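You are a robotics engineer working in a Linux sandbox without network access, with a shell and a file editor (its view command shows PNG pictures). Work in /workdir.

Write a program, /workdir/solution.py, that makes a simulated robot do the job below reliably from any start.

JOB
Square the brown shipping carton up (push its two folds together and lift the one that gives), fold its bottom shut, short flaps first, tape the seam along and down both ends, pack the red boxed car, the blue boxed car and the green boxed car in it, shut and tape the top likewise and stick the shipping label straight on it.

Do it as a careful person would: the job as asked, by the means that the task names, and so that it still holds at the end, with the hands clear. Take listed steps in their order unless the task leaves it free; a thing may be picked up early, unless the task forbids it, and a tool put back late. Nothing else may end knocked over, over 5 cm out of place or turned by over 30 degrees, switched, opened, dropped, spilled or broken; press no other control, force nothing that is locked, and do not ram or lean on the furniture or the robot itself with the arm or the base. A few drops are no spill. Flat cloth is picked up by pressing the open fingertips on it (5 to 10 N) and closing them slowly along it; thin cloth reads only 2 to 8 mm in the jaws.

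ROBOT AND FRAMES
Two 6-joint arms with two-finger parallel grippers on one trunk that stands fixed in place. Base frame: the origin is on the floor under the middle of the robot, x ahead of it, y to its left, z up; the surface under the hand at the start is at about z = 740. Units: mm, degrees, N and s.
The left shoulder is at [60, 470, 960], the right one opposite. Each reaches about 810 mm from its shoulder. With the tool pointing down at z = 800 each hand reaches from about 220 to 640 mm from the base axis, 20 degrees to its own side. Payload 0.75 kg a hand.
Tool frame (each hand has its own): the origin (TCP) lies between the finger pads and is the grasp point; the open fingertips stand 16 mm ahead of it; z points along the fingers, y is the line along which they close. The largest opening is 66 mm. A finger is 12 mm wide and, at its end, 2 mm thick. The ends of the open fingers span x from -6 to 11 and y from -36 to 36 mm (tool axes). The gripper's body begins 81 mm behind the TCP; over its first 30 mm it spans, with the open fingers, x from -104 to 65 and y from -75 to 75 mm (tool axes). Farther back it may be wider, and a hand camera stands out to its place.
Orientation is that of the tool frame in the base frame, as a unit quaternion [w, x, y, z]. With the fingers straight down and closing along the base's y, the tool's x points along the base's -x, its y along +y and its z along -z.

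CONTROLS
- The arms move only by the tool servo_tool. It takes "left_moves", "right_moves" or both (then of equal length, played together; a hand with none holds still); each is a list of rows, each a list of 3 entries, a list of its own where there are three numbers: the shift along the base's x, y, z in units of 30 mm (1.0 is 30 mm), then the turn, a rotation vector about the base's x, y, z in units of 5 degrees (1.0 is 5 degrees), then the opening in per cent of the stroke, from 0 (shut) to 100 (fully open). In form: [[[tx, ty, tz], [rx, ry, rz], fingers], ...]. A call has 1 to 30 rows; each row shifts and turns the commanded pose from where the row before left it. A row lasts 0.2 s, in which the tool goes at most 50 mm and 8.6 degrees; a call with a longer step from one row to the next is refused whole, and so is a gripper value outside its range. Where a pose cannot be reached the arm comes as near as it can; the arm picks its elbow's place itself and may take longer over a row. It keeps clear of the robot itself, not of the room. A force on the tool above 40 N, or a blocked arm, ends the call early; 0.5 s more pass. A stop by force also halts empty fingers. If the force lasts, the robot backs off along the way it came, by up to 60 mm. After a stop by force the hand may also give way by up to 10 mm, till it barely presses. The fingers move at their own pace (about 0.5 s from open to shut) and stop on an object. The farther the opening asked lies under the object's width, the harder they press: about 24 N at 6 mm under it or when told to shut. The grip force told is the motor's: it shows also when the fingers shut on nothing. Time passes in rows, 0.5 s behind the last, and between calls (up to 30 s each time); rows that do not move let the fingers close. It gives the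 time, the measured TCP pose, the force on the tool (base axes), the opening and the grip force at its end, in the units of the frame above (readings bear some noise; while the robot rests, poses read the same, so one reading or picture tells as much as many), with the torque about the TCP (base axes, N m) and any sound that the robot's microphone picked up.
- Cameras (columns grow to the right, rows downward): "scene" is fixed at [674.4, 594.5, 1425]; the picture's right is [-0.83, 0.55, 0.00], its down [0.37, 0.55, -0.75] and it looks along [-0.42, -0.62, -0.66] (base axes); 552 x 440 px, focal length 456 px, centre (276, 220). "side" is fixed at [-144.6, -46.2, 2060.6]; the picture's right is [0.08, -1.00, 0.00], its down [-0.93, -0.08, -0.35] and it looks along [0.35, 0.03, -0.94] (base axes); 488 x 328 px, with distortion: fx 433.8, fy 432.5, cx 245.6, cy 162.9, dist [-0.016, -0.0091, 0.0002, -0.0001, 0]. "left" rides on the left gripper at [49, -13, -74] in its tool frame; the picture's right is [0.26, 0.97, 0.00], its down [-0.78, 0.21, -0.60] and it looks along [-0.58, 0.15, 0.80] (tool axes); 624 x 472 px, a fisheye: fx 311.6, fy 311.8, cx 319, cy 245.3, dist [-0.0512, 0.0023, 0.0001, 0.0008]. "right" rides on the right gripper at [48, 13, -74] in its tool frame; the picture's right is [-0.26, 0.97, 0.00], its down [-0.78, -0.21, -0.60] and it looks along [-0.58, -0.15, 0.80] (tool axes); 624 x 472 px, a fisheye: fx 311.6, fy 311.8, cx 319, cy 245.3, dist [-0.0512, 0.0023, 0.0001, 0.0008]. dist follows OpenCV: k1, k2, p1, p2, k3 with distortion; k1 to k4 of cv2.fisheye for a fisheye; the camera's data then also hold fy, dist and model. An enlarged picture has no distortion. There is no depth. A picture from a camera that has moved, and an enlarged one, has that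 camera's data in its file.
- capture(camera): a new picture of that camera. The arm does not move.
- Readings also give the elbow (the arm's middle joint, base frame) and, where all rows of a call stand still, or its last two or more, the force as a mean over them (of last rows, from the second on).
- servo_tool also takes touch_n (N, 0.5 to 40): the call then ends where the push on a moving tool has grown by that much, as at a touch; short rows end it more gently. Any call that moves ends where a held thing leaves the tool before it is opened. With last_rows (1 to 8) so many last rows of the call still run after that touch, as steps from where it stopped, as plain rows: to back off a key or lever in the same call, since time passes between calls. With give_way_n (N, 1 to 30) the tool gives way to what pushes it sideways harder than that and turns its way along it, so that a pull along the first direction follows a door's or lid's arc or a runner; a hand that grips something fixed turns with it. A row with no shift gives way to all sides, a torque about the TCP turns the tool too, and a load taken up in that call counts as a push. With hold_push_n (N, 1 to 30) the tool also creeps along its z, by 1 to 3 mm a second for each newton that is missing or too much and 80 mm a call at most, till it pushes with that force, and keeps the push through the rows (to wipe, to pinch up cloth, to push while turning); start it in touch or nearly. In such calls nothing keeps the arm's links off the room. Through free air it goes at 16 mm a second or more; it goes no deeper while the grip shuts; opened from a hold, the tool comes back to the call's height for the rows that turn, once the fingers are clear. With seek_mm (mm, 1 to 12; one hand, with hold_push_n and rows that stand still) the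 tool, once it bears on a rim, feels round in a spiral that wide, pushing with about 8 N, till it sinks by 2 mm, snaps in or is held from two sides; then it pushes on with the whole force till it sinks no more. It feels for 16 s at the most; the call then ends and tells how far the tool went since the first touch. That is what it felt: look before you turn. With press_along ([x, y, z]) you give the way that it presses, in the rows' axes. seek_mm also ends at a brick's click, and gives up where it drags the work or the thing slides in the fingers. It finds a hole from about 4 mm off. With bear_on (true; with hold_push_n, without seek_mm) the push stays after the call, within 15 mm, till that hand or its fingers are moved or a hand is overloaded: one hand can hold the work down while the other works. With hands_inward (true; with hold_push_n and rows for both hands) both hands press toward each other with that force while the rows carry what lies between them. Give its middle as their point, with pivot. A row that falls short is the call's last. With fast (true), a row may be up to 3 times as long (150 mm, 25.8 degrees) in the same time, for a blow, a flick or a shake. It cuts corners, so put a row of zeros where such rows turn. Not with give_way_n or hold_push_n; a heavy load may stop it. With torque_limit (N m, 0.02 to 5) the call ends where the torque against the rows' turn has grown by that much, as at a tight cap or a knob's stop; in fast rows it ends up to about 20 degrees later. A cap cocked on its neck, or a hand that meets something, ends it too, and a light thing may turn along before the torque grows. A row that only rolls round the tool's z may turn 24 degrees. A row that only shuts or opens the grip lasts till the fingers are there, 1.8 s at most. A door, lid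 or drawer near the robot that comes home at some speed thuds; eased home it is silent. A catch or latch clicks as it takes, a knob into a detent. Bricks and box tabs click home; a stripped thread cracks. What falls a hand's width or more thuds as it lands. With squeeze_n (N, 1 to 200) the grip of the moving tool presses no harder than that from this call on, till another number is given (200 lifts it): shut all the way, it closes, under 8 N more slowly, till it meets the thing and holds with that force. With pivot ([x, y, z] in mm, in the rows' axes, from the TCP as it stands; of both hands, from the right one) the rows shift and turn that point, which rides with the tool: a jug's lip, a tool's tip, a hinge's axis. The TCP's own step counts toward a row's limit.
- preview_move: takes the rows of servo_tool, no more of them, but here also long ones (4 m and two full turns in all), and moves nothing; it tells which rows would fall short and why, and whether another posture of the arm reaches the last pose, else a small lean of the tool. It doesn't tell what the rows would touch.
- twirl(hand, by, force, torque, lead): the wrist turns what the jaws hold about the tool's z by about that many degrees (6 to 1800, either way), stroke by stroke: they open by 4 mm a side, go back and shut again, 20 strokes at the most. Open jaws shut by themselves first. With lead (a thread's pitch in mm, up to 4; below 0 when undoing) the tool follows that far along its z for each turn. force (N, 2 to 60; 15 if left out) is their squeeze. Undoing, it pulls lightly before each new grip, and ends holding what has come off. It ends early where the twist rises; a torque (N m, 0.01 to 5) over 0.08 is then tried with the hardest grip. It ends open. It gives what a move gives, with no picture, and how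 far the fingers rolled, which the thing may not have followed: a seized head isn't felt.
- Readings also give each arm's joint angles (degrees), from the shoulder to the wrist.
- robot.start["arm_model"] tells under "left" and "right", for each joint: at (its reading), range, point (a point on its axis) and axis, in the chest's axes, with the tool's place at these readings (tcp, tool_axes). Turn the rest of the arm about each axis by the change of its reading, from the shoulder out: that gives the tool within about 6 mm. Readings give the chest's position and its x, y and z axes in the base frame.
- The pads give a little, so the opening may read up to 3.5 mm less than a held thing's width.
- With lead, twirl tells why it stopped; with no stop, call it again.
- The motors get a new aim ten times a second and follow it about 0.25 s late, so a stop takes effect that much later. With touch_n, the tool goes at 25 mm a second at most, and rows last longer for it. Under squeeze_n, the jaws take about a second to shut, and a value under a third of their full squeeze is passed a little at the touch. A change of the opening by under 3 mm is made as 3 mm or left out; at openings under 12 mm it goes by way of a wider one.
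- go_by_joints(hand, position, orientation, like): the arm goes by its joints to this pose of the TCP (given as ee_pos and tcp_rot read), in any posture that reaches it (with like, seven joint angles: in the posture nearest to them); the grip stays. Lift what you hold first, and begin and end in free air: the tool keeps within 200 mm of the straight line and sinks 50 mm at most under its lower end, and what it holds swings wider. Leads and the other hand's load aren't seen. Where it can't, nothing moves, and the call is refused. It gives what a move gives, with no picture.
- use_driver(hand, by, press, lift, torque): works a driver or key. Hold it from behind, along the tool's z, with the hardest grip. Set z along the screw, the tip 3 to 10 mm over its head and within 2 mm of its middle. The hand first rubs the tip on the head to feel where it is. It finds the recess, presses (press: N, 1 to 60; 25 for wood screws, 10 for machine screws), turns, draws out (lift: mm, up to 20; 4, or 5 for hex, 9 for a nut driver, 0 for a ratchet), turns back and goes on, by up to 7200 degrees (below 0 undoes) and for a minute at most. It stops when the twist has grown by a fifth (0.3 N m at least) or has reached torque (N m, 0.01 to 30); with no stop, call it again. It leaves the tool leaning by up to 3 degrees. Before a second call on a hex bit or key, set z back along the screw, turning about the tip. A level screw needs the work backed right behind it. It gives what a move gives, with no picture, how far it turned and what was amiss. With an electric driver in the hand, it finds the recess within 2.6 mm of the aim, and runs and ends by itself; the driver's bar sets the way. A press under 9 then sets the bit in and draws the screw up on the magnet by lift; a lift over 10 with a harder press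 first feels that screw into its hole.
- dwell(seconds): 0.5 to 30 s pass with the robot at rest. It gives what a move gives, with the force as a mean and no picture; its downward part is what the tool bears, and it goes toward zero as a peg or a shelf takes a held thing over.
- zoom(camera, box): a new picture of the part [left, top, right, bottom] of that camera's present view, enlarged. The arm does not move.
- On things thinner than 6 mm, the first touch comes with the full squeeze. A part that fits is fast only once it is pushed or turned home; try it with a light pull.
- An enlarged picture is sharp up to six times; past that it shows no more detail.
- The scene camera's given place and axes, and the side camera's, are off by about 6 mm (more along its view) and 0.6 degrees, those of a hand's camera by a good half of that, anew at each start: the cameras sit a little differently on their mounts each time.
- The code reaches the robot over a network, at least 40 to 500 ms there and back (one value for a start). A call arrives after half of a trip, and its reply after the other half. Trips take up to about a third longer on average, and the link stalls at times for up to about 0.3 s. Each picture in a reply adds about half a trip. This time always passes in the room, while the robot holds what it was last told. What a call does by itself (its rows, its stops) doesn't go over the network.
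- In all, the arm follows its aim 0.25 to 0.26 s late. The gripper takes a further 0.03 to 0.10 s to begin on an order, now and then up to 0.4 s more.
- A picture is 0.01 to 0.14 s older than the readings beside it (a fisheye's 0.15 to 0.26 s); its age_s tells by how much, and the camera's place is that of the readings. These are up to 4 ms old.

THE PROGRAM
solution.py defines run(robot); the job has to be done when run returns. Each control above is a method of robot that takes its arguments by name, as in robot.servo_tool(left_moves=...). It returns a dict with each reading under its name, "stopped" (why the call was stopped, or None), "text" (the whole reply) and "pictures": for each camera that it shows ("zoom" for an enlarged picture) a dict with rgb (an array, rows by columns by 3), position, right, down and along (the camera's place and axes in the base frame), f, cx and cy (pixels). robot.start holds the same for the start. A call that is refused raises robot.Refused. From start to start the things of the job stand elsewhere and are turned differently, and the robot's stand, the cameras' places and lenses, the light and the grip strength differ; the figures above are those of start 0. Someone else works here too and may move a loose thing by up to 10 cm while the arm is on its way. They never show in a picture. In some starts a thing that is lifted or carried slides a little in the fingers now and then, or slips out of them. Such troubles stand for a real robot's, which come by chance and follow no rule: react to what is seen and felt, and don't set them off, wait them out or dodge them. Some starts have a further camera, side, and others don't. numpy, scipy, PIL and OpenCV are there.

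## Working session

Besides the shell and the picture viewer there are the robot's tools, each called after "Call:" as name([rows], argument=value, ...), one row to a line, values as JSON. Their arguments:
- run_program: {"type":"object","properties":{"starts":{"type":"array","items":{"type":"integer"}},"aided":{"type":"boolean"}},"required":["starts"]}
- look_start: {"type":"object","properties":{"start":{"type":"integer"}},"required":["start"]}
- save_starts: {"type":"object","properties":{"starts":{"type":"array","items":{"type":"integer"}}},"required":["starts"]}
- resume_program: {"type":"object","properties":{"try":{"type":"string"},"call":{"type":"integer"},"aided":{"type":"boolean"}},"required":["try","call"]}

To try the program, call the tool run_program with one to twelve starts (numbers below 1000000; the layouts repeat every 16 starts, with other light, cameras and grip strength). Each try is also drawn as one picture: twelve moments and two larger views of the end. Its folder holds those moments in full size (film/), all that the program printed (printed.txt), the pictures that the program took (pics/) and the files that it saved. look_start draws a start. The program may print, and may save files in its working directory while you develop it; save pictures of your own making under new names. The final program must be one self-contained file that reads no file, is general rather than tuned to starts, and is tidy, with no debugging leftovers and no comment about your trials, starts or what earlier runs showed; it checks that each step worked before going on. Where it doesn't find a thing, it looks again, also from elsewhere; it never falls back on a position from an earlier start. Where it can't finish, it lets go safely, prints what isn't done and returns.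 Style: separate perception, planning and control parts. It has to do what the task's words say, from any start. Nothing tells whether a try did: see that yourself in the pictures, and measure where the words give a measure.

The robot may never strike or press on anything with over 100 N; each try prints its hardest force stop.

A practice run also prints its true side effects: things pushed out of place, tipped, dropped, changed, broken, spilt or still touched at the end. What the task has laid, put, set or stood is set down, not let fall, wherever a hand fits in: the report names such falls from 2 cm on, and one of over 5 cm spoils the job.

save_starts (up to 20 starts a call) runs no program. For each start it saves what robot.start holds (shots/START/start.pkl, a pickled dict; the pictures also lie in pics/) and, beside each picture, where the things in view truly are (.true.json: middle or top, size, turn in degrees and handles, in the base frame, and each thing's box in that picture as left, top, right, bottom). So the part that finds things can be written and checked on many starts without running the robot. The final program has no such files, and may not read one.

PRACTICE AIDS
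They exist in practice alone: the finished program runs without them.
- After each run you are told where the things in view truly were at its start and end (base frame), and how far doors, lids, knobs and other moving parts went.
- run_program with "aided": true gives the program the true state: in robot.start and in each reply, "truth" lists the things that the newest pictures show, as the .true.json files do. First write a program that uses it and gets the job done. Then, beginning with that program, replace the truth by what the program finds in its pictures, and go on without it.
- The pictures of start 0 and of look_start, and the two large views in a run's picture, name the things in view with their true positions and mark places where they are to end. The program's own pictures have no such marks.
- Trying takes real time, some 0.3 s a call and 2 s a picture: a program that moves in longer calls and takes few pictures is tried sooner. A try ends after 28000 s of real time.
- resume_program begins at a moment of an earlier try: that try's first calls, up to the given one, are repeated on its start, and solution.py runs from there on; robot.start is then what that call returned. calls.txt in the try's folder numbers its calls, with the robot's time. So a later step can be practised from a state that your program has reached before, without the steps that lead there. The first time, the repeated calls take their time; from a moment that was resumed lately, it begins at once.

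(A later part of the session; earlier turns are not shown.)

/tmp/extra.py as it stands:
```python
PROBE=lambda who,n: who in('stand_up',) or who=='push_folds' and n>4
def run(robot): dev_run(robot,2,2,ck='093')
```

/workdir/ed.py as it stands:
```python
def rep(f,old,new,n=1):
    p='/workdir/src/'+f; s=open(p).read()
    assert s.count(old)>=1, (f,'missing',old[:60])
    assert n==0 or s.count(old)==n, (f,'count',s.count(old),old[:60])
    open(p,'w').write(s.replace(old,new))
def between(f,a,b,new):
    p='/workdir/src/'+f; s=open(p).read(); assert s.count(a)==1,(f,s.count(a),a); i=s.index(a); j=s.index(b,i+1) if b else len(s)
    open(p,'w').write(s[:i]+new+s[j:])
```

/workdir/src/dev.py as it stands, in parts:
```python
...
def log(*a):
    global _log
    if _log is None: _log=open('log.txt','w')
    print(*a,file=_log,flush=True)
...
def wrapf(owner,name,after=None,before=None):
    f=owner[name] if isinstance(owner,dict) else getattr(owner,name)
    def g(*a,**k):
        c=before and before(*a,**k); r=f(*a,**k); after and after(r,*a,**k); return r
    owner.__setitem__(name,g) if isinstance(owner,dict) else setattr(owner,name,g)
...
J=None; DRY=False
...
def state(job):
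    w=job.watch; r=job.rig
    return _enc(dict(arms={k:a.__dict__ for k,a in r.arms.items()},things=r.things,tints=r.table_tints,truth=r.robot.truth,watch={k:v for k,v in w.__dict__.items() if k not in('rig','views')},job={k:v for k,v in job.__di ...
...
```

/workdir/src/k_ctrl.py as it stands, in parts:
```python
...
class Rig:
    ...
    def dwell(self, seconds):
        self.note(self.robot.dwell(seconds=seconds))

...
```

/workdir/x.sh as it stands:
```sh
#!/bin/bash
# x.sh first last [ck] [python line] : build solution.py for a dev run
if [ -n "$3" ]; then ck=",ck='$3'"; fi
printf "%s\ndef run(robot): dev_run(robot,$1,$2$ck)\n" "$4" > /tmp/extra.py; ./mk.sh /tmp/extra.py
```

```bash
cd /workdir && cat src/m_look.py src/d_shape.py
```

```text
# ---------------------------------------------------------------- looking: what stands where

Thing = namedtuple("Thing", "shape height yaws side distance boxes")
CARS = {f"{colour} car": colour for colour in ("red", "blue", "green")}
THINGS = {"gun": Thing(GUN, TABLE, range(0, 360, 8), "right", 280, gun_boxes),
          "feeder": Thing(FEEDER, LABEL_HEIGHT, range(-160, -19, 8), "right", 200, feeder_boxes),
          **{name: Thing(car_shape(colour), TABLE + CAR[2] / 2, range(0, 180, 10), "left", 200, car_boxes)
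             for name, colour in CARS.items()}}
SURE = 0.42


def within(a, b, mm, degrees):
    return bool(np.all(np.less(a.gap(b), (mm, degrees))))


class Watch:
    """Keeps track of the things on the table by looking at them, and tells the rig what is in its way."""

    def __init__(self, rig):
        self.rig = rig
        self.places = {}
        self.carton = self.former = None
        self.square = False
        start = [rig.view(camera, picture) for camera, picture in rig.robot.start["pictures"].items()]
        self.fixed = [view.camera for view in start if view.camera not in SIDES]
        self.views = start

    def note(self, name, frame, boxes=None):
        self.places[name] = frame
        self.rig.things.update({f"{name} {part}": box for part, box in (boxes or THINGS[name].boxes)(frame).items()})

    def forget(self, name):
        self.rig.things = {key: box for key, box in self.rig.things.items() if not key.startswith(name)}

    def look_from(self, side, target, distance, elevation=60.0, unlike=(), toward=None):
        """A picture of a target by a hand's camera, from another bearing than the pictures in unlike; [] if none."""
        rig, bearings = self.rig, [yaw_of(view.pose.p - target) for view in unlike]
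        posture = view_posture(rig.room(side), rig.arms[side].posture, target, distance, elevation, bearings, toward)
        if posture is None:
            return []
        rig.go(side, posture)
        return [rig.look(side)]

    def overview(self):
        """Pictures of the whole table, by the fixed cameras and by each empty hand from high up."""
        views = []
        for side, arm in self.rig.arms.items():
            if not len(arm.burden):
                for across in (60, 330):
                    views += self.look_from(side, vec(450, -across * SIDE[side], TABLE), 380, 70)
                self.rig.park(side)
        return views + [self.rig.look(camera) for camera in self.fixed]

    def survey(self):
        """Find the flat carton, calibrate both arms on it, and spot all other things."""
        rig = self.rig
        for side in SIDES:
            rig.swing(side, rest_joints(side))
        for attempt in range(3):
            self.views = (self.overview() if attempt else self.views) + [rig.look(camera) for camera in self.fixed]
            if self.calibrate(spot(self.views, FLAT_CARTON, TABLE, range(-135, -44, 5))):
                break
        else:
            raise Trouble("the flat carton is not found")
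        self.views += self.overview()
        self.note("leaflet", find_leaflet(self.views[-6:]).frame, leaflet_boxes)
        for name in THINGS:
            self.note(name, self.spot(name, self.views))

    def spot(self, name, views, near=None):
        """Roughly where a thing is; the gun's handle is as red as a car."""
        thing, gun = THINGS[name], self.places.get("gun")
        taken = [gun.at(x, 0, 0) for x in (-130, -60, 34)] if name == "red car" else []
        return spot(views, thing.shape, thing.height, thing.yaws, near, taken)

    def calibrate(self, flat):
        """Sight the flat carton from many postures; true if enough of the sightings agree."""
        rig, shots = self.rig, []
        errors = {side: ArmErrors(side) for side in SIDES}
        for side, arm in rig.arms.items():
            known = len(shots)
            for posture in survey_postures(side, flat, 9):
                rig.travel(side, posture)
                view = rig.look(side)
                self.views.append(view)
                sighting = sight_flat_carton(view, flat, 45 if len(shots) < known + 3 else 25)
                if sighting:
                    shots.append((side, view.joints, view.mount, sighting))
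                    if len(shots) <= known + 3:
                        flat, errors, _ = calibrate_arms(shots, flat, errors)
                        arm.recalibrate(errors[side])
            rig.travel(side, rest_joints(side))
        if not shots:
            return False
        flat, errors, misfits = calibrate_arms(shots, flat, errors)
        agreeing = [shot[0] for shot, misfit in zip(shots, misfits) if misfit < 6]
        if min(map(agreeing.count, SIDES)) < 6:
            errors = {side: ArmErrors(side) for side in SIDES}
        for side, arm in rig.arms.items():
            arm.recalibrate(errors[side])
        for view in self.views:
            if view.camera in SIDES:
                view.pose = errors[view.camera].camera(view)
        self.know(lying_tube(flat, FLAT_ANGLE))
        return min(map(agreeing.count, SIDES)) >= 6

    def find(self, name):
        """Look at a thing from close by; where it isn't seen, search for it, from elsewhere too."""
        thing, views = THINGS[name], []
        for attempt in range(6):
            place = self.places[name]
            if attempt == 3:
                views, place = [], self.spot(name, self.overview())
            views += self.look_from(thing.side, place.p, thing.distance * (1 + 0.25 * len(views)), 62, views)
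            fit = fit_on_table(views, thing.shape, place)
            if fit.agreement < SURE + 0.1 and views:
                rough = self.spot(name, views, place.p)
                fit = max(fit, fit_on_table(views, thing.shape, rough), key=lambda each: each.agreement)
            if fit.agreement > SURE:
                self.note(name, fit.frame)
                if within(fit.frame, place, 40, 180):
                    return fit.frame
        raise Trouble(f"the {name} is not found")

    def stayed(self, name):
        """Whether a thing lies about where it did, as the hand that is about to take it sees it."""
        thing, place = THINGS[name], self.places[name]
        fit = fit_on_table([self.rig.look(thing.side)], thing.shape, place, (6, 6, 4))
        if fit.agreement < SURE - 0.1 or not within(fit.frame, place, 8, 6):
            return False
        self.note(name, place.toward(fit.frame, 0.6))
        return True

    def in_hand(self, side, shape, held, pivot, spread, views):
        """A thing's frame in the tool's, as pictures show it; None if they don't."""
        tool = self.rig.arms[side].pose
        fit = fit_held(views, shape, tool @ held, pivot, spread)
        return tool.inv() @ fit.frame if fit.agreement > SURE - 0.1 else None

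    def know(self, carton):
        self.former, self.carton = None, carton
        self.rig.things["carton"] = carton_box(carton)

    def expect(self, carton):
        """Note what the carton should be like after a step, and what it is like if the step fails."""
        former = self.carton
        self.know(carton)
        if not within(former.rim, carton.rim, 20, 10) or abs(former.skew - carton.skew) > 15:
            self.former = former

    def see_carton(self):
        """Look at the carton from two sides, and from more where that leaves doubt."""
        sides, views = [side for side, arm in self.rig.arms.items() if not len(arm.burden)], []
        for _ in range(3):
            for side in (sides * 2)[:2]:
                views += self.look_from(side, self.carton.rim.at(0, 0, -40), 340, 52, views)
            for guess in filter(None, (self.carton, self.former)):
                carton, agreement = (fit_carton if self.square else fit_tube)(views, best_shift(views, guess))
                if carton.skew > 81:
                    carton = sighted_flat(views, carton)
                if carton and agreement > SURE + 0.1:
                    self.know(carton)
                    self.views = views
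                    return
        raise Trouble("the carton is not found as expected")

    def carton_moved(self):
        """Look at the carton anew; true if it no longer stands where it did."""
        before = self.carton
        self.see_carton()
        return not within(self.carton.rim, before.rim, 8, 3)

    def carton_stayed(self, views):
        """Whether the carton stands where it did, by pictures from the hands that are about to touch it."""
        rim, *build = self.carton
        burdens = np.concatenate([placed(arm.pose, arm.burden) for arm in self.rig.arms.values()])
        fit = fit_on_table([view.without(burdens) for view in views], carton_shape(*build), rim)
        return fit.agreement > SURE - 0.1 and within(fit.frame, rim, 14, 6)

    def taped(self):
        """Whether tape shows along the seam and down the end at which it was torn off."""
        for points, outward in tape_patches(self.carton.rim):
            middle = points.mean(0)
            if not facing_views(self.views, middle, outward):
                self.views += self.look_from("left", middle, 250, 45, toward=yaw_of(outward))
            if mean_vote(facing_views(self.views, middle, outward), "tape", points) < -0.1:
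                return False
        return True

    def in_carton(self, name):
        """Whether a car shows through the carton's opening."""
        rim = self.carton.rim
        views = self.look_from("left", rim.at(0, 0, -50), 300, 85)
        opening = rim.at(lattice(range(-95, 96, 5), range(-68, 69, 4), [0]))
        return bool(views) and mean_vote(views, CARS[name], opening) > -0.94

    def label_lies(self, seat):
        """Whether the label is seen on its seat, and straight."""
        views = []
        for _ in range(2):
            views += self.look_from("left", seat.p, 250, 70, views)
            fit = fit_on_table(views, LABEL, seat)
            if fit.agreement > SURE - 0.1 and within(fit.frame, seat, 25, 8):
                return True
        return False


# ---------------------------------------------------------------- perception: fitting shapes to pictures
#
# A shape is a list of parts, painted in turn; a part is a set of flat faces of one stuff.

RING = 24
Part = namedtuple("Part", "stuff rings weight", defaults=[1.0])
Fit = namedtuple("Fit", "frame values agreement")


def ring(corners):
    """Points round a face, close enough to follow the bends of a fisheye."""
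    corners = np.asarray(corners, float)
    return np.linspace(corners, np.roll(corners, -1, 0), RING // len(corners), endpoint=False, axis=1).reshape(-1, 3)


def sheet(low, high, z):
    return ring([(low[0], low[1], z), (high[0], low[1], z), (high[0], high[1], z), (low[0], high[1], z)])[None]


def disc(x, y, z, radius):
    return np.array([vec(x, y, z) + radius * heading(a) for a in np.arange(RING) * 360 / RING])[None]


def prism(top, depth, sides=4):
    """A face and the walls that hang under it."""
    upper = top[0, ::RING // sides]
    return np.concatenate([top, [ring([a, b, b - depth * EZ, a - depth * EZ])
                                 for a, b in zip(upper, np.roll(upper, 1, 0))]])


def painted(view, shape, frame, border=0):
    """Which part, counted from 1, each pixel shows within a window of the picture; and that window."""
    outlines = [view.pixels(frame.at(part.rings)) for part in shape]
    every = np.concatenate(outlines).reshape(-1, 2)
    low = np.clip(every.min(0) - 1 - border, 0, view.size - 1).astype(int)
    high = np.clip(every.max(0) + 2 + border, low + 1, view.size).astype(int)
    canvas = np.zeros((high - low)[::-1], np.uint8)
    for number, faces in enumerate(outlines, 1):
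        for face in np.int32(np.clip(faces - low, -2000, 2000) * 16):
            cv2.fillPoly(canvas, [face], number, cv2.LINE_8, 4)
    return canvas, np.s_[low[1]:high[1], low[0]:high[0]]


def support(views, shape, frame):
    """The sum of the votes of all pixels that a shape covers."""
    total = 0.0
    for view in views:
        canvas, window = painted(view, shape, frame)
        total += sum(part.weight * float(ballot(view, part.stuff)[window][canvas == number].sum())
                     for number, part in enumerate(shape, 1))
    return total


def agreement(views, shape, frame):
    """How well the pictures bear out a shape's outline: 1 where all agrees, 0 where nothing does."""
    votes, count = 0.0, 150.0
    for view in views:
        canvas, window = painted(view, shape, frame, 8)
        for stuff in {part.stuff for part in shape}:
            own = np.isin(canvas, [n for n, part in enumerate(shape, 1) if part.stuff == stuff])
            depth = ndimage.distance_transform_edt(own) - ndimage.distance_transform_edt(~own)
            band = (np.abs(depth) > 1.2) & (np.abs(depth) < 4.5) & own.any()
            cast = ballot(view, stuff)[window]
            inner, outer = cast[band & own], cast[band & ~own]
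            told = min(np.abs(inner).sum(), np.abs(outer).sum())
            if told > 0:
                votes += told * (inner.sum() / np.abs(inner).sum() - outer.sum() / np.abs(outer).sum()) / 2
                count += told
    return votes / count


def mean_vote(views, stuff, points):
    """From 1 where all points show a stuff to -1 where none does; 0 where they aren't seen."""
    votes = [sample(ballot(view, stuff), pixels) * view.inside(pixels) for view in views for pixels in [view.pixels(points)]]
    return float(np.sum(votes) / (np.abs(votes).sum() + 1))


def facing_views(views, point, outward):
    return [view for view in views if unit(view.pose.p - point) @ outward > 0.3]


def fit_shape(views, model, spread):
    """The values, near zero, for which the shape and frame that model gives suit the pictures best."""
    spread = np.asarray(spread, float)

    def cost(x):
        return 3 * x @ x - support(views, *model(x * spread))

    x = np.zeros(len(spread))
    for step in (1.0, -0.4, 0.15):
        simplex = x + step * np.eye(len(x) + 1, len(x), -1)
        x = minimize(cost, x, method="Nelder-Mead", options=dict(
            initial_simplex=simplex, xatol=abs(step) / 12, fatol=np.inf, maxfev=70 * len(x))).x
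    shape, frame = model(x * spread)
    return Fit(frame, x * spread, agreement(views, shape, frame))


def slid(frame, values):
    """A frame shifted on the table and turned about its upright."""
    return Pose(frame.p + vec(values[0], values[1], 0), rot_z(values[2]) @ frame.R)


def fit_on_table(views, shape, frame, spread=(10, 10, 6)):
    return fit_shape(views, lambda values: (shape, slid(frame, values)), spread)


def fit_held(views, shape, frame, pivot, spread):
    """Fit a thing that may have shifted and turned about a point of its own; a spread of 0 rules that motion out."""
    free = np.eye(6)[np.flatnonzero(spread)]
    return fit_shape(views, lambda values: (shape, frame @ Pose(pivot) @ nudge(values @ free) @ Pose(-pivot)),
                     free @ spread)


def spot(views, shape, height, yaws, near=None, taken=()):
    """Rough frame of a shape whose origin is at this height: on the table or near a point, but not at taken ones."""
    cell = 5.0
    xs, ys = np.arange(0, 950, cell), np.arange(-700, 700, cell)
    reach = int(max(np.hypot(*part.rings.T[:2]).max() for part in shape) / cell) + 6
    plans = []
    for part in shape:
        votes, told = np.zeros((2, len(xs), len(ys)), np.float32)
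        level = Pose((0, 0, height + (part.rings[..., 2].min() + part.rings[..., 2].max()) / 2))
        for view in views:
            plan, seen = plan_view(view, ballot(view, part.stuff), level, xs, ys)
            votes += plan * seen
            told += np.abs(plan) * seen
        plans.append(votes / (told + 0.3))
    X, Y = np.meshgrid(xs, ys, indexing="ij")
    allowed = (X > 150) & (np.abs(Y) < 560) if near is None else np.hypot(X - near[0], Y - near[1]) < 160
    for point in taken:
        allowed &= np.hypot(X - point[0], Y - point[1]) > 70
    best = (-np.inf, None)
    for yaw in yaws:
        canvas, score = np.zeros((2 * reach + 1,) * 2, np.uint8), 0.0
        for number, part in enumerate(shape, 1):
            for face in part.rings @ rot_z(yaw).T:
                cv2.fillPoly(canvas, [np.int32((face[:, 1::-1] / cell + reach) * 16)], number, cv2.LINE_8, 4)
        for number, (part, plan) in enumerate(zip(shape, plans), 1):
            alike = np.isin(canvas, [n for n, other in enumerate(shape, 1) if other.stuff == part.stuff])
            own, around = canvas == number, ndimage.binary_dilation(alike, iterations=4) & ~alike
            if own.any():
                kernel = np.float32(own / own.sum() - around / around.sum())
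                score = score + cv2.filter2D(plan, -1, kernel, borderType=cv2.BORDER_CONSTANT)
        i, j = np.unravel_index(np.where(allowed, score, -np.inf).argmax(), X.shape)
        best = max(best, (score[i, j], Pose((xs[i], ys[j], height), rot_z(yaw))), key=lambda pair: pair[0])
    return best[1]


# ---------------------------------------------------------------- perception: the things' shapes

CAR = vec(122, 52, 43)
LABEL_HEIGHT = TABLE + 75
FLAT_CARTON = [Part("card", sheet((-LONG / 2, -126), (LONG / 2 + SHORT, 126), 9))]
# The gun's frame lies on the outer face of its side plate, x along the handle toward the roller and z along the roller.
GUN = [Part("tape", np.concatenate([prism(disc(34, 25, 53.5, 53), 48, 12),
                                    [ring([(82, 46, 5), (127, -42, 5), (127, -42, 53), (82, 46, 53)])]])),
       Part("red", disc(34, 25, 53.5, 36.5)), Part("red", prism(sheet((-155, -10), (-27, 10), 44), 30))]
# The label's y points from its free end into the feeder.
LABEL = [Part("paper", sheet((-38, -57), (38, 57), 0))]
FEEDER = [Part("dark", prism(sheet((-59, -26), (59, 83), -1), 74))] + LABEL
# The leaflet's frame lies in the middle of its board's foot, y away from the robot.
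LEAFLET_TOP = vec(0, 124, 265)
LEAFLET = [Part("paper", ring([(-210, 0, 0), (210, 0, 0), LEAFLET_TOP + 210 * EX, LEAFLET_TOP - 210 * EX])[None])]


def car_shape(colour, size=CAR):
    faces = prism(sheet(-size / 2, size / 2, size[2] / 2), size[2])
    return [Part(colour, faces[1:]), Part(colour, faces[:1], 2.0)]


def find_leaflet(views):
    frames = [Pose((x, y, TABLE), rot_z(yaw)) for x in range(520, 880, 45) for y in range(-240, 241, 60)
              for yaw in (-115, -90, -65)]
    return fit_on_table(views, LEAFLET, max(frames, key=lambda frame: support(views, LEAFLET, frame)), (30, 30, 12))


# ---------------------------------------------------------------- perception: the standing carton
#
# The rim is a frame in the middle of the open end, level with the long flaps' creases, x along the seam.
# Flaps are counted round from the one at +x; a flap's angle is 0 upright and 90 shut.

RIM_ON_FLAPS, RIM_ON_BOTTOM, FLAT_ANGLE = 179.7, 108.5, 2.0
CREASES = np.array([(101.9, 0, -3.8), (0, 74.4, 0), (-101.9, 0, -3.8), (0, -74.4, 0)])
HALF_WALLS = vec(103.75, 76.25)
BODY_TO_RIM = Pose((0, 0, 53.3))
TUBE_CORNERS = lattice((-HALF_WALLS[0], HALF_WALLS[0]), (-HALF_WALLS[1], HALF_WALLS[1]), (-RIM_ON_FLAPS, 73))
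Carton = namedtuple("Carton", "rim depth flaps skew", defaults=[0.0])


def sheared(points, skew):
    """Points of the square carton, as they lie when its walls are out of square by an angle."""
    return points + np.clip(points[..., 1:2], -SHORT / 2, SHORT / 2) * (heading(90 - skew) - EY)


def open_tube(rim, skew):
    """The carton with both ends open, set on the table however its rim is turned."""
    lowest = rim.at(sheared(TUBE_CORNERS, skew))[:, 2].min()
    return Carton(rim.shifted(0, 0, TABLE - lowest), RIM_ON_FLAPS, np.zeros(4), skew)


def lying_tube(flat, angle):
    """The carton lying on the wall that has the frame flat, its walls opened by an angle."""
    middle = Pose(SHORT / 2 * heading(angle)[0] * EX, turn(EX, 90))
    return open_tube(flat @ middle @ BODY_TO_RIM, 90 - angle)


def lowest_wall(tube):
    """The frame flat of a lying carton."""
    middle = tube.rim.at(sheared(vec(0, -HALF_WALLS[1], -BODY_TO_RIM.p[2]), tube.skew))
    return Pose(middle, rot_z(yaw_of(tube.rim.x)))


def carton_shape(depth, flaps, skew):
    faces = [prism(sheet(-HALF_WALLS, HALF_WALLS, 0), depth)]
    for number, angle in enumerate(flaps):
        half = (SHORT, LONG)[number % 2] / 2 - 3
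        crease = Pose(CREASES[number], rot_z(90 * number) @ rot_y(-angle))
        faces += [crease.at(ring([(x, -half, 0), (x, half, 0), (x, half, 73.5), (x, -half, 73.5)]))[None]
                  for x in (-1.9, 1.9)]
    return [Part("card", sheared(np.concatenate(faces), skew))]


def tape_patches(rim):
    """Points that tape must cover, on the seam and on the end at -x, each with the direction that they face."""
    return [(rim.at(lattice(range(-95, 96, 10), (-10, 0, 10), [2])), rim.z),
            (rim.at(lattice([-HALF_WALLS[0]], (-10, 0, 10), range(-30, -9, 4))), -rim.x)]


def best_shift(views, carton):
    """The carton, shifted by rough steps to where the pictures support it best."""
    shape = carton_shape(*carton[1:])
    rims = [carton.rim.shifted(by) for by in lattice(range(-100, 101, 50), range(-100, 101, 50), [0])]
    return carton._replace(rim=max(rims, key=lambda rim: support(views, shape, rim)))


def sighted_flat(views, tube):
    """The flat carton, placed finely by its edges; None unless two pictures show them."""
    rough = lowest_wall(tube)
    sightings = [(sighting, view.pose) for view in views for sighting in [sight_flat_carton(view, rough, 15)] if sighting]
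    return lying_tube(place_flat_carton(sightings, rough), FLAT_ANGLE) if len(sightings) > 1 else None


def fit_tube(views, expected):
    """The carton with both ends open as the pictures show it, and the agreement."""
    def tube(values):
        return open_tube(slid(expected.rim, values), min(expected.skew + values[3], 90 - FLAT_ANGLE))

    fit = fit_shape(views, lambda values: (carton_shape(*tube(values)[1:]), tube(values).rim), (20, 20, 7, 12))
    return tube(fit.values), fit.agreement


def fit_carton(views, expected):
    """The squared carton and its flaps as the pictures show them, and the agreement."""
    depth, flaps = expected.depth, np.array(expected.flaps, float)
    rim = fit_on_table(views, carton_shape(depth, flaps, 0), expected.rim, (25, 25, 8)).frame
    for number in (1, 3, 0, 2):
        def merit(angle):
            trial = np.where(np.arange(4) == number, angle, flaps)
            return support(views, carton_shape(depth, trial, 0), rim) - 8 * abs(angle - expected.flaps[number])

        flaps[number] = max([flaps[number], -35, -18, 0, 18, 36, 54, 72, 90], key=merit)

    def model(values):
        return carton_shape(depth, flaps + vec(0, values[3], 0, values[4]), values[5]), slid(rim, values)

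    fit = fit_shape(views, model, (4, 4, 2, 4, 4, 2))
    return Carton(fit.frame, depth, flaps + vec(0, fit.values[3], 0, fit.values[4]), fit.values[5]), fit.agreement
```

```bash
cd /workdir && cat src/dev.py && cat runs/104_start12/log.txt | head -90
```

```text
# ---------------------------------------------------------------- dev helpers
import pickle, time, sys, os, traceback
from PIL import Image
np.set_printoptions(precision=1, suppress=True, linewidth=220)
_log=None
def log(*a):
    global _log
    if _log is None: _log=open('log.txt','w')
    print(*a,file=_log,flush=True)
def short(n): return n.replace('brown shipping ','').replace('carton ','')
def iv(v): return '('+','.join(str(int(round(x))) for x in v)+')'
class Spy:
    def __init__(s,robot): s._r=robot; s.start=robot.start; s.Refused=robot.Refused; s.n=0; s.truth={}; s.fresh={}; s.clock=0; s.take(robot.start)
    def take(s,r):
        if 'truth' in r and r.get('pictures'): s.fresh={short(t['name']):t for t in r['truth']}; s.truth.update(s.fresh)
        s.clock=r.get('clock',s.clock)
    def __getattr__(s,k):
        f=getattr(s._r,k)
        def g(**kw):
            r=f(**kw); s.n+=1; s.take(r)
            snd=[l for l in r['text'].split('\n') if l and not l.startswith(('stops so far','left_','right_','clock','chest','left joints allow','right joints allow','stopped'))] if k!='capture' else []
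            if r.get('stopped') or snd: log('    !',s.n,k,r.get('stopped') or '',str(snd)[:200])
            return r
        return g
def _enc(v):
    if isinstance(v,Pose): return ('POSE',v.p,v.R)
    if isinstance(v,Box): return ('BOX',v.frame.p,v.frame.R,v.half*2)
    if isinstance(v,ArmErrors): return ('ERR',v.side,v.values)
    if isinstance(v,Grip): return ('GRIP',*map(_enc,v))
    if isinstance(v,Carton): return ('CARTON',_enc(v.rim),v.depth,v.flaps,v.skew)
    if isinstance(v,dict): return {k:_enc(x) for k,x in v.items()}
    if isinstance(v,list): return [_enc(x) for x in v]
    return v
def _dec(v):
    if isinstance(v,tuple) and v and isinstance(v[0],str):
        if v[0]=='POSE': return Pose(*v[1:])
        if v[0]=='BOX': return Box(Pose(*v[1:3]),v[3])
        if v[0]=='ERR': return ArmErrors(*v[1:])
        if v[0]=='GRIP': return Grip(*map(_dec,v[1:]))
        if v[0]=='CARTON': return Carton(_dec(v[1]),*v[2:])
    if isinstance(v,dict): return {k:_dec(x) for k,x in v.items()}
    if isinstance(v,list): return [_dec(x) for x in v]
    return v
def dump_view(v,name,**extra):
    d=_enc({k:x for k,x in v.__dict__.items() if k in('pose','f','c','fisheye','dist','size','camera','joints','mount','table_tint')}); d['png']=cv2.imencode('.png',v.rgb)[1]; d['hid']=np.packbits(v.hidden); d['extra']=_enc(extra)
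    pickle.dump(d,open(name+'.view','wb'))
def read_view(path):
    d=pickle.load(open(path,'rb')); v=View.__new__(View); v.rgb=cv2.imdecode(d.pop('png'),1); h=d.pop('hid'); v.hidden=np.unpackbits(h)[:v.rgb.shape[0]*v.rgb.shape[1]].reshape(v.rgb.shape[:2])>0
    v.tint=v.table_tint=None; v.ballots={}; v.__dict__.update(_dec(d)); v.name=os.path.basename(path)[:-5]; return v
def tpose(t): return Pose(t['centre'],rot_z(t['yaw']))
def tgun(t):
    c,h=vec(*t['centre']),vec(*t['handles'][0]); R=rot_z(t['yaw']); return Pose((c+h)/2-R@vec(-47,8.5,29),R)
def tight(rig,side,pose,without=()):
    room=rig.room(side,without); out=[]
    for q in rig.arms[side].errors.solutions(pose):
        g=room.gaps(q); n=room.names+['arm']; out.append(f"{iv(q)} m{joint_margin(q):.0f} "+' '.join(f'{n[k]}:{g[k]:.0f}' for k in np.argsort(g)[:3]))
    log('tight',side,' | '.join(out))
def wrapf(owner,name,after=None,before=None):
    f=owner[name] if isinstance(owner,dict) else getattr(owner,name)
    def g(*a,**k):
        c=before and before(*a,**k); r=f(*a,**k); after and after(r,*a,**k); return r
    owner.__setitem__(name,g) if isinstance(owner,dict) else setattr(owner,name,g)
SHOT=[0]; CAMS=['scene']; HALF=230
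def shoot(rig,p,half=None):
    for cam in CAMS:
        r=rig.robot._r; pic=r.capture(camera=cam)['pictures'][cam]; v=View(pic); im=v.rgb
        if cam not in SIDES:
            c=v.pixels(vec(*p)); h=(half or HALF)*v.f[0]/np.linalg.norm(vec(*p)-v.pose.p)
            b=[int(max(0,c[0]-h)),int(max(0,c[1]-h)),int(min(v.size[0],c[0]+h)),int(min(v.size[1],c[1]+h))]; im=cv2.resize(im[b[1]:b[3],b[0]:b[2]],None,fx=2,fy=2,interpolation=cv2.INTER_CUBIC)
        Image.fromarray(im).save(f'f{SHOT[0]:02d}{cam}.png')
    SHOT[0]+=1
def angle(rig):
    rig.robot.capture(camera='scene'); T=rig.robot.fresh
    return '[t%.0f a%.0f f%s]'%(rig.robot.clock,next((T[k]['now'] if k!='back wall' else 180-T[k]['now'] for k in('left wall','right wall','back wall') if k in T),-1),T.get('back bottom flap',{}).get('now'))
def probe(rig):
    rig.robot.capture(camera='scene'); T=rig.robot.fresh; c=lambda k:J.gauge.at(vec(*T[k]['centre']))
    ax=[];off=[]; mid=(rig.left.tip+rig.right.tip)/2; hy=rig.left.pose.y
    for w in ('front','back','left','right'):
        P={k:c(n) for k,n in ((-1,w+' bottom flap'),(0,w+' wall'),(1,w+' top flap')) if n in T}; ks=sorted(P); d=90 if w in('front','back') else 86.2
        if len(ks)>1: a=unit(P[ks[-1]]-P[ks[0]]); ax.append(a); off.append([(r.tip-P[ks[0]])@a+ks[0]*d for r in (rig.left,rig.right)])
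    if not ax: return '[?]'
    a=unit(np.mean(ax,0)); lw=next((T[k]['now'] if k!='back wall' else 180-T[k]['now'] for k in('left wall','right wall','back wall') if k in T),-1)
    return '[t%.0f a%.0f y%.0f,%.0f tip%.0f tw%.0f]'%(rig.robot.clock,lw,*np.mean(off,0),np.degrees(np.arcsin(-a[2])),np.degrees(np.arccos(min(1,abs(a@hy)))))
J=None; DRY=False
def instrument():
    G=globals()
    def init(s,*a):
        Exception.__init__(s,*a); st=traceback.extract_stack()[:-1]; log('  TROUBLE',J.rig.robot.n,*a,'@',' '.join(f'{f.name}:{f.lineno}' for f in st[-6:] if f.name not in('g','dev_run')))
    Trouble.__init__=init
    def looked(v,rig,cam):
        v.name=f'v{rig.robot.n:04d}{cam}'; w=J.watch
        dump_view(v,v.name,truth=rig.robot.fresh,carton=w.carton,places=w.places,arms={s:a.pose for s,a in rig.arms.items()},held=J.held)
    DRY or wrapf(Rig,'look',looked)
    perform=Rig.perform
    def perf(rig,steps,lag=30.):
        out=[]
        try:
            for s in steps:
                try: perform(rig,[s],lag)
                finally:
                    out.append('/'.join(iv(rig.arms[k].lag()) for k in s.hands))
                    if G.get('PROBE') and G['PROBE'](sys._getframe(1).f_code.co_name,len(steps)): out[-1]+=probe(rig)
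                    if G.get('FILM') and G['FILM'](sys._getframe(1).f_code.co_name,len(steps)): shoot(rig,np.mean([rig.arms[k].tip for k in s.hands],axis=0))
        finally: DRY or log('   do',sys._getframe(1).f_code.co_name,sys._getframe(1).f_lineno,f'#{rig.robot.n}',' '.join(out))
    Rig.perform=perf
    wrapf(Rig,'grip',lambda r,rig,side,o: log('   grip',side,o,r))
    def chosen(r,options,rate,*a,**k):
        if any(f.name=='choose' for f in traceback.extract_stack()) or G.get('INNER'): return
        who=sys._getframe(2).f_code.co_name
        if who in('best_pinch','best_drag','best_grip','best_home','best_standing') and r[1]>8: return
        log('  chose',who,desc(r[0]),'%.0f'%r[1])
        if r[1]<5:
            G['INNER']=1
            for o in ([r[0]] if r[0] is not None else [o for o,c in sorted(options,key=lambda p:p[1])[:2]]):
                v=[]
                for x in rate(o):
                    v.append('%.0f'%x)
                    if x<-99: break
                log('  rated',who,desc(o),' '.join(v))
            G['INNER']=0
    wrapf(G,'choose',chosen)
    def explain(rig,steps,grips,without=('carton',),pace=1):
        for side,grip in grips.items():
            hand=rig.arms[side].hand(grip); P=track(steps,side); q,sc=rig.best_posture(side,P,without,hand)
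            if q is not None and sc<5:
                room=rig.room(side,without,hand,True); P=[a.toward(b,x) for a,b in zip(P,P[1:]+P[-1:]) for x in (0,.25,.5,.75)]; w=[]
                for i,q in enumerate(room.follow(P,q) or []): g=room.gaps(q)[:-1]; w.append(min((g.min(),room.names[g.argmin()]),(2*joint_margin(q),'joint'),(q[2]-20,'elbow'),(2*abs(q[4])-10,'wrist'))+(i/4,iv(q)))
                log('  tight',[f.name for f in traceback.extract_stack() if f.name in dir(Job) and f.name not in('at_carton','achieve','attempt')][-1],side,'%.0f'%sc,'%.0f %s step%.1f %s'%min(w) if w else '')
    wrapf(Rig,'begin',before=explain)
    if DRY: return
    nm=lambda views:','.join(getattr(v,'name','?')[1:6] for v in views[:5])
    def shadow(stuff,frame):
        T=J.rig.robot.fresh; k={'red':'red boxed car','blue':'blue boxed car','green':'green boxed car','tape':'red tape gun','dark':'shipping label','paper':'shipping label'}.get(stuff)
        if k not in T or 'centre' not in T[k]: return ''
        t=J.gauge@(tgun(T[k]) if stuff=='tape' else tpose(T[k])); return f"err{iv(frame.p-t.p)} {wrap(yaw_of(frame.x)-yaw_of(t.x),180):.0f} tilt{T[k].get('tilt')}"
    def fitted(r,views,shape,frame,*a):
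        who=sys._getframe(2).f_code.co_name
        if who!='fit_carton': log('  fit',who,shape[0].stuff,nm(views),desc(r.frame),'d',np.round(r.values,1),'a%.2f'%r.agreement,shadow(shape[0].stuff,r.frame))
    wrapf(G,'fit_on_table',fitted); wrapf(G,'fit_held',fitted)
    def cfit(r,views,e):
        T=J.rig.robot.truth; s=' '.join(''.join(w[0] for w in k.split())+'=%g'%t['now'] for k,t in sorted(T.items()) if 'now' in t and abs(t['now'])>0.9 and k not in ('back wall','right wall'))
        if 'inside' in T: t=J.gauge@Pose(T['inside']['top'],rot_z(T['inside']['yaw'])); s+=f" err{iv((r[0].rim.p-t.p)[:2])} {wrap(yaw_of(r[0].rim.x)-yaw_of(t.x),180):.0f}"
        log('  carton',nm(views),desc(r[0].rim),'d',iv(r[0].rim.p-e.rim.p),iv(r[0].flaps),'skew%.0f a%.2f'%(r[0].skew,r[1]),'|',s)
    wrapf(G,'fit_carton',cfit); wrapf(G,'fit_tube',cfit)
    wrapf(G,'calibrate_arms',lambda r,shots,*a: len(shots)>7 and log('  calib',len(shots),iv(r[2]),desc(r[0])))
    wrapf(G,'spot',lambda r,views,shape,*a: log('  spot',shape[0].stuff,desc(r)))
def desc(o):
    if isinstance(o,Pose): return f'{iv(o.p)}{yaw_of(o.x):.0f}'
    if isinstance(o,Grip): return 'G'+iv(o.at.p)+iv(o.at.z*10)
    if isinstance(o,(tuple,list)): return '['+' '.join(map(desc,o))+']'
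    return str(o)
def state(job):
    w=job.watch; r=job.rig
    return _enc(dict(arms={k:a.__dict__ for k,a in r.arms.items()},things=r.things,tints=r.table_tints,truth=r.robot.truth,watch={k:v for k,v in w.__dict__.items() if k not in('rig','views')},job={k:v for k,v in job.__dict__.items() if k not in('rig','watch')}))
def dev_run(robot,first=0,last=99,ck=None,after=None):
    global J
    robot=Spy(robot); instrument()
    if ck:
        import glob; C=[pickle.load(open(f,'rb')) for c in ck.split(',') for f in glob.glob(f'/workdir/runs/{c}*/stage{first}.pkl')]
        n,d=min(C,key=lambda c:sum(np.abs(c[1]['arms'][s]['reading'][1]-robot.start[s+'_ee_pos']).sum() for s in SIDES)); d=_dec(d); robot.start=dict(robot.start,pictures={}); robot.n=n
    job=J=Job(robot); job.gauge=Pose()
    if ck:
        for s,a in d['arms'].items(): job.rig.arms[s].__dict__.update(a)
        job.rig.things=d['things']; job.rig.table_tints=d['tints']; robot.truth={**d['truth'],**robot.truth}; job.watch.__dict__.update(d['watch']); job.__dict__.update(d['job']); job.rig.note(robot.start)
        if job.watch.carton is None: job.watch.know(lying_tube(job.watch.flat,FLAT_ANGLE))
        if first>2: job.watch.square=True
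    for k,(name,stage) in list(enumerate(job.stages()))[first:last+1]:
        log('STAGE',k,name,'call',robot.n,'clock',robot.clock,'cpu %.0f'%time.process_time())
        try: stage()
        except (Trouble,robot.Refused) as e: log('GAVE UP',repr(e)); return job
        if k==0 and 'carton' in robot.truth and not DRY:
            c=robot.truth['carton']; fl=lowest_wall(job.watch.carton); job.gauge=fl@Pose(c['centre'][:2]+[740],rot_z(c['yaw'])).inv(); log('  gauge',iv(fl.p-c['centre']),'%.1f'%yaw_of(job.gauge.x))
        job.rig.dwell(0.5); pickle.dump((robot.n,state(job)),open(f'stage{k+1}.pkl','wb'))
    log('END call',robot.n,'clock',robot.clock,'cpu %.0f'%time.process_time()); after and after(job)
    return job
STAGE 2 squaring the carton up call 70 clock 148.3 cpu 1
  chose drag_flat_carton (364,-79,749)-97 6
  fit carton_stayed card 0073l,0074r (311,-70,746)-97 d [0.  2.1 0.5] a0.48 
  chose push_folds (373,-7,740)-97 6
   do push_folds 2309 #76 (0,1,1)/(-1,-1,-1) (0,1,-1)/(-1,-1,1)
   do push_folds 2311 #81 (-1,-2,-1)/(-1,0,-2) (-1,-2,-1)/(-1,0,-2)
   do push_folds 2316 #82 (-1,-2,0)/(-1,1,0)
   do push_folds 2318 #97 (-4,-6,0)/(0,-1,0)[t172 a2 y-12,-17 tip-0 tw1] (-2,-1,-1)/(-2,-3,-1)[t173 a2 y-12,-16 tip0 tw0] (-1,1,0)/(-3,-1,-1)[t175 a8 y-12,-14 tip-0 tw0] (0,1,0)/(-3,0,0)[t176 a16 y-13,-15 tip-0 tw1] (0,1,0)/(-3,0,0)[t178 a25 y-12,-14 tip-0 tw1] (0,1,0)/(-2,0,-1)[t180 a36 y-12,-15 tip-0 tw1]
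   do push_folds 2323 #101 (0,0,0)/(-3,1,0) (0,0,0)/(-4,-1,-1) (-1,0,0)/(-2,-3,-2) (-1,0,-1)/(-2,-4,-3)
   do push_folds 2325 #106 (-1,0,-1)/(-2,-3,-2) (-1,-2,0)/(-3,-1,0) (0,-1,2)/(-2,-2,2) (0,0,2)/(-3,-1,2)
  carton 0108l,0110r (313,-50,797)-96 d (-1,0,1) (0,0,0,0) skew42 a0.75 | lw=47.3 err(-14,-49) 1
  chose best_raising [(355,-25,920)-92 left 55 25] 9
  chose best_raising [(355,-25,920)-92 left 55 25] 9
  fit carton_stayed card 0114l (316,-48,797)-97 d [ 3.   2.1 -1.2] a0.83 
   do stand_up 2333 #124 (1,0,1)[t237 a47 y-121,25 tip-0 tw35] (0,0,2)[t240 a45 y-95,24 tip-0 tw35] (-1,-1,5)[t241 a45 y-88,8 tip4 tw44] (0,1,3)[t244 a46 y-92,-37 tip14 tw60] (-2,0,1)[t246 a47 y-103,-97 tip29 tw87]
   do stand_up 2335 #126 (1,2,-3)[t248 a48 y-109,-99 tip31 tw89]
   grip left 0 2.4
   do stand_up 2339 #135 (0,-1,4)[t251 a53 y-109,-91 tip43 tw89] (-3,-1,1)[t253 a53 y-109,-83 tip66 tw89] (-2,-1,0)[t255 a53 y-109,-102 tip89 tw89] (-4,1,-13)[t257 a52 y-108,-115 tip90 tw89]
   grip left 40 40.5
   do stand_up 2341 #138 (-2,1,0)[t261 a52 y-141,-115 tip90 tw90]
  carton 0140l,0142r (355,-35,920)-91 d (0,-10,0) (0,0,0,0) skew39 a0.79 | lw=52.2 err(-18,-46) 0
  chose best_place (355,-35,920)-91 17
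  fit carton_stayed card 0148l,0149r (357,-33,920)-92 d [ 1.7  2.3 -0.6] a0.76 
   do bend_square 2349 #151 (-1,0,1)/(-1,0,0) (0,-1,0)/(0,-2,1)
    ! 153 servo_tool stopped in row 2 (left hand): the held thing left the tool; the commanded pose is now the measured one []
    ! 158 servo_tool stopped in row 3 (right hand): the arm was blocked (hand on something outside); the commanded pose is now the measured one []
  TROUBLE 158 stopped in row 3 (right hand): the arm was blocked (hand on something outside); the commanded pose is now the measured one @ run:2920 square_up:2228 bend_square:2351 perf:2842 perform:1682
   do bend_square 2351 #158 (-1,-2,0)/(-7,6,1) (-1,3,-5)/(3,-6,-6) (-1,2,-7)/(-1,-1,-6) (-2,2,-7)/(-2,-2,-7) (-10,-5,-7)/(-21,19,-7) (0,0,0)/(0,0,0)
  carton 0162l,0164r (415,-103,920)-63 d (-40,32,0) (0,0,0,0) skew69 a0.21 | bbf=1.2 ftf=-1 lbf=1 lw=16 err(-20,-56) 36
  carton 0162l,0164r (409,-99,920)-65 d (4,37,0) (0,0,0,0) skew71 a0.21 | bbf=1.2 ftf=-1 lbf=1 lw=16 err(-26,-51) 34
  carton 0162l,0164r,0166l,0168r (418,-102,920)-62 d (12,-16,0) (0,0,0,0) skew67 a0.13 | bbf=1.2 ftf=-1 lbf=1 lw=17 err(185,-78) 24
  carton 0162l,0164r,0166l,0168r (418,-101,920)-62 d (13,-16,0) (0,0,0,0) skew66 a0.13 | bbf=1.2 ftf=-1 lbf=1 lw=17 err(185,-78) 24
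  carton 0162l,0164r,0166l,0168r,0170l (418,-145,920)-71 d (13,-9,0) (0,0,0,0) skew39 a0.07 | bbf=1.1 ftf=1 lw=27.1 err(136,-87) 26
  carton 0162l,0164r,0166l,0168r,0170l (421,-145,920)-70 d (15,-10,0) (0,0,0,0) skew39 a0.08 | bbf=1.1 ftf=1 lw=27.1 err(139,-87) 26
  TROUBLE 172 the carton is not found as expected @ _run_code:88 <module>:74 run:2920 square_up:2235 see_carton:1992
GAVE UP Trouble('the carton is not found as expected')
```

```bash
cd /workdir && ls runs/104_start12 runs/104_start12/film runs/104_start12/pics | head -80; sed -n 145,175p runs/104_start12/calls.txt | cut -c1-200; grep -n "LONG\b.*=\|SHORT.*=" src/c_perc.py | head -3
```

```text
runs/104_start12:
calls.txt
film
film.png
log.txt
pics
printed.txt
solution.py
v0073left.view
v0074right.view
v0108left.view
v0110right.view
v0114left.view
v0140left.view
v0142right.view
v0148left.view
v0149right.view
v0162left.view
v0164right.view
v0166left.view
v0168right.view
v0170left.view
v0172right.view

runs/104_start12/film:
00_0s.png
01_39s.png
02_66s.png
03_99s.png
04_140s.png
05_172s.png
06_177s.png
07_222s.png
08_241s.png
09_251s.png
10_261s.png
11_324s.png

runs/104_start12/pics:
092_left.json
092_left.png
093_right.json
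093_right.png
107_scene.json
107_scene.png
109_scene.json
109_scene.png
111_scene.json
111_scene.png
113_scene.json
113_scene.png
115_scene.json
115_scene.png
117_scene.json
117_scene.png
130_left.json
130_left.png
132_right.json
132_right.png
137_left.json
137_left.png
139_scene.json
139_scene.png
141_scene.json
141_scene.png
143_scene.json
143_scene.png
145_scene.json
145_scene.png
147_scene.json
147_scene.png
149_scene.json
149_scene.png
152_scene.json
152_scene.png
154_scene.json
154_scene.png
156_scene.json
156_scene.png
158_scene.json
145 279.8 s servo_tool
146 280.8 s servo_tool
147 281.8 s servo_tool
148 281.8 s capture
149 282.2 s capture
150 283.5 s servo_tool
151 285.3 s servo_tool
152 286.9 s servo_tool
153 288.1 s servo_tool
154 289.1 s servo_tool
155 290.3 s servo_tool
156 291.5 s servo_tool
157 292.7 s servo_tool
158 294.1 s servo_tool
159 295.1 s servo_tool
160 296.9 s servo_tool
161 300.2 s servo_tool
162 300.2 s capture
163 303.3 s servo_tool
164 303.4 s capture
165 307.9 s servo_tool
166 308.0 s capture
167 311.6 s servo_tool
168 311.6 s capture
169 318.0 s servo_tool
170 318.1 s capture
171 323.4 s servo_tool
172 323.5 s capture
6:LONG, SHORT, TALL = 200.0, 145.0, 106.0
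7:LONG_FLAP, SHORT_FLAP = 73.0, 70.0
```

```bash
cd /workdir && cat > /tmp/e.py <<'E'
from ed import *
rep('dev.py',"r=rig.robot._r; pic=r.capture(camera=cam)['pictures'][cam]","pic=rig.robot.capture(camera=cam)['pictures'][cam]")
rep('dev.py',"glob.glob(f'/workdir/runs/{c}*/stage{first}.pkl')]","glob.glob(f'/workdir/runs/{c}*/stage{first}.pkl')+glob.glob(f'/workdir/runs/{c}*/stage{first}_*.pkl')]")
rep('dev.py',"    if DRY: return\n","""    if DRY: return
    def mid(r,w):
        if sys._getframe(2).f_code.co_name=='square_up': J.rig.dwell(0.5); log('  CK call',J.rig.robot.n); pickle.dump((J.rig.robot.n,state(J)),open(f'stage2_{J.rig.robot.n}.pkl','wb'))
    wrapf(Watch,'see_carton',mid)
""")
E
PYTHONPATH=. python3 /tmp/e.py && ./x.sh 2 2 093 "FILM=lambda who,n: who=='bend_square'; PROBE=FILM; CAMS=['scene','right']; HALF=330"
```

```text
(no output)
```

Call:
resume_program(try="093_start12", call=70, aided=true)

```text
start 12: the program ran to its end; ended at 354 s after 158 calls; force stops 0; side effects: none; picture: runs/105_start12/film.png
truly, at the start (base frame, mm): brown shipping carton middle [374.0, -5.0, 742.0], turned -97.0 degrees; red boxed car middle [241.0, 247.0, 761.0], turned -84.0 degrees; brown shipping carton inside top [327.0, 0.0, 816.0], turned -97.0 degrees; blue boxed car middle [469.0, 177.0, 761.0], turned 89.0 degrees; green boxed car middle [442.0, 316.0, 761.0], turned 145.0 degrees; shipping label middle [527.0, -355.0, 815.0], turned -97.0 degrees; brown shipping carton back wall middle [357.0, -149.0, 751.0], turned to 178.0 degrees (shut 90.0, open 0.0); brown shipping carton back bottom flap middle [268.0, -139.0, 751.0], turned to 0.0 degrees (shut 90.0, open 0.0); brown shipping carton left wall middle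 [377.0, 22.0, 748.0], turned to 2.0 degrees (shut 90.0, open 0.0); brown shipping carton front bottom flap middle [284.0, 5.0, 742.0], turned to 0.0 degrees (shut 90.0, open 0.0); brown shipping carton back top flap middle [447.0, -159.0, 751.0], turned to 0.0 degrees (shut 90.0, open 0.0); brown shipping carton left bottom flap middle [292.0, 32.0, 748.0], turned to 0.0 degrees (shut 90.0, open 0.0); brown shipping carton front top flap middle [463.0, -15.0, 742.0], turned to 0.0 degrees (shut 90.0, open 0.0); brown shipping carton left top flap middle [463.0, 12.0, 748.0], turned to 0.0 degrees (shut 90.0, open 0.0); carton leaflet middle [668.0, 9.0, 873.0], turned -92.0 degrees; red tape gun middle [308.0, -381.0, 769.0], turned -66.0 degrees
truly, at the end (base frame, mm): brown shipping carton middle [297.0, 0.0, 866.0], turned -110.0 degrees; red boxed car middle [241.0, 247.0, 761.0], turned -84.0 degrees; brown shipping carton inside top [366.0, -25.0, 914.0], turned -110.0 degrees; blue boxed car middle [469.0, 177.0, 761.0], turned 89.0 degrees; green boxed car middle [442.0, 316.0, 761.0], turned 145.0 degrees; shipping label middle [527.0, -355.0, 815.0], turned -97.0 degrees; brown shipping carton right bottom flap middle [333.0, -117.0, 953.0], turned to 0.0 degrees (shut 90.0, open 0.0); brown shipping carton left bottom flap middle [403.0, 74.0, 953.0], turned to 0.0 degrees (shut 90.0, open 0.0); brown shipping carton front bottom flap middle [297.0, 0.0, 957.0], turned to 0.1 degrees (shut 90.0, open 0.0); brown shipping carton back bottom flap middle [438.0, -44.0, 957.0], turned to 0.3 degrees (shut 90.0, open 0.0); brown shipping carton right wall middle [333.0, -118.0, 866.0], turned to 92.9 degrees (shut 90.0, open 0.0); brown shipping carton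 left wall middle [403.0, 74.0, 866.0], turned to 92.9 degrees (shut 90.0, open 0.0); brown shipping carton back wall middle [439.0, -44.0, 866.0], turned to 87.1 degrees (shut 90.0, open 0.0); brown shipping carton left top flap middle [403.0, 74.0, 780.0], turned to 0.0 degrees (shut 90.0, open 0.0); brown shipping carton right top flap middle [333.0, -118.0, 780.0], turned to -0.0 degrees (shut 90.0, open 0.0); brown shipping carton front top flap middle [297.0, 0.0, 776.0], turned to 0.0 degrees (shut 90.0, open 0.0)
truly, parts that move: brown shipping carton back wall turns from 90 (shut) to 0 (open) degrees: 178 at the start, 45 to 178 on the way, 87.1 at the end; brown shipping carton back bottom flap turns from 90 (shut) to 0 (open) degrees: 0 at the start, -1.4 to 0.3 on the way, 0.3 at the end; brown shipping carton left wall turns from 90 (shut) to 0 (open) degrees: 2 at the start, 2 to 135 on the way, 92.9 at the end; brown shipping carton front bottom flap turns from 90 (shut) to 0 (open) degrees: 0 at the start, 0 to 0.1 on the way, 0.1 at the end; brown shipping carton back top flap turns from 90 (shut) to 0 (open) degrees: 0 at the start, 0 to 3.7 on the way, 0.8 at the end; brown shipping carton left bottom flap turns from 90 (shut) to 0 (open) degrees: 0 at the start, 0 to 0 on the way, 0 at the end; brown shipping carton front top flap turns from 90 (shut) to 0 (open) degrees: 0 at the start, -1.6 to 1.4 on the way, 0 at the end; brown shipping carton left top flap turns from 90 (shut) to 0 (open) degrees: 0 at the start, 0 to 0 on the way, 0 at the end
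```

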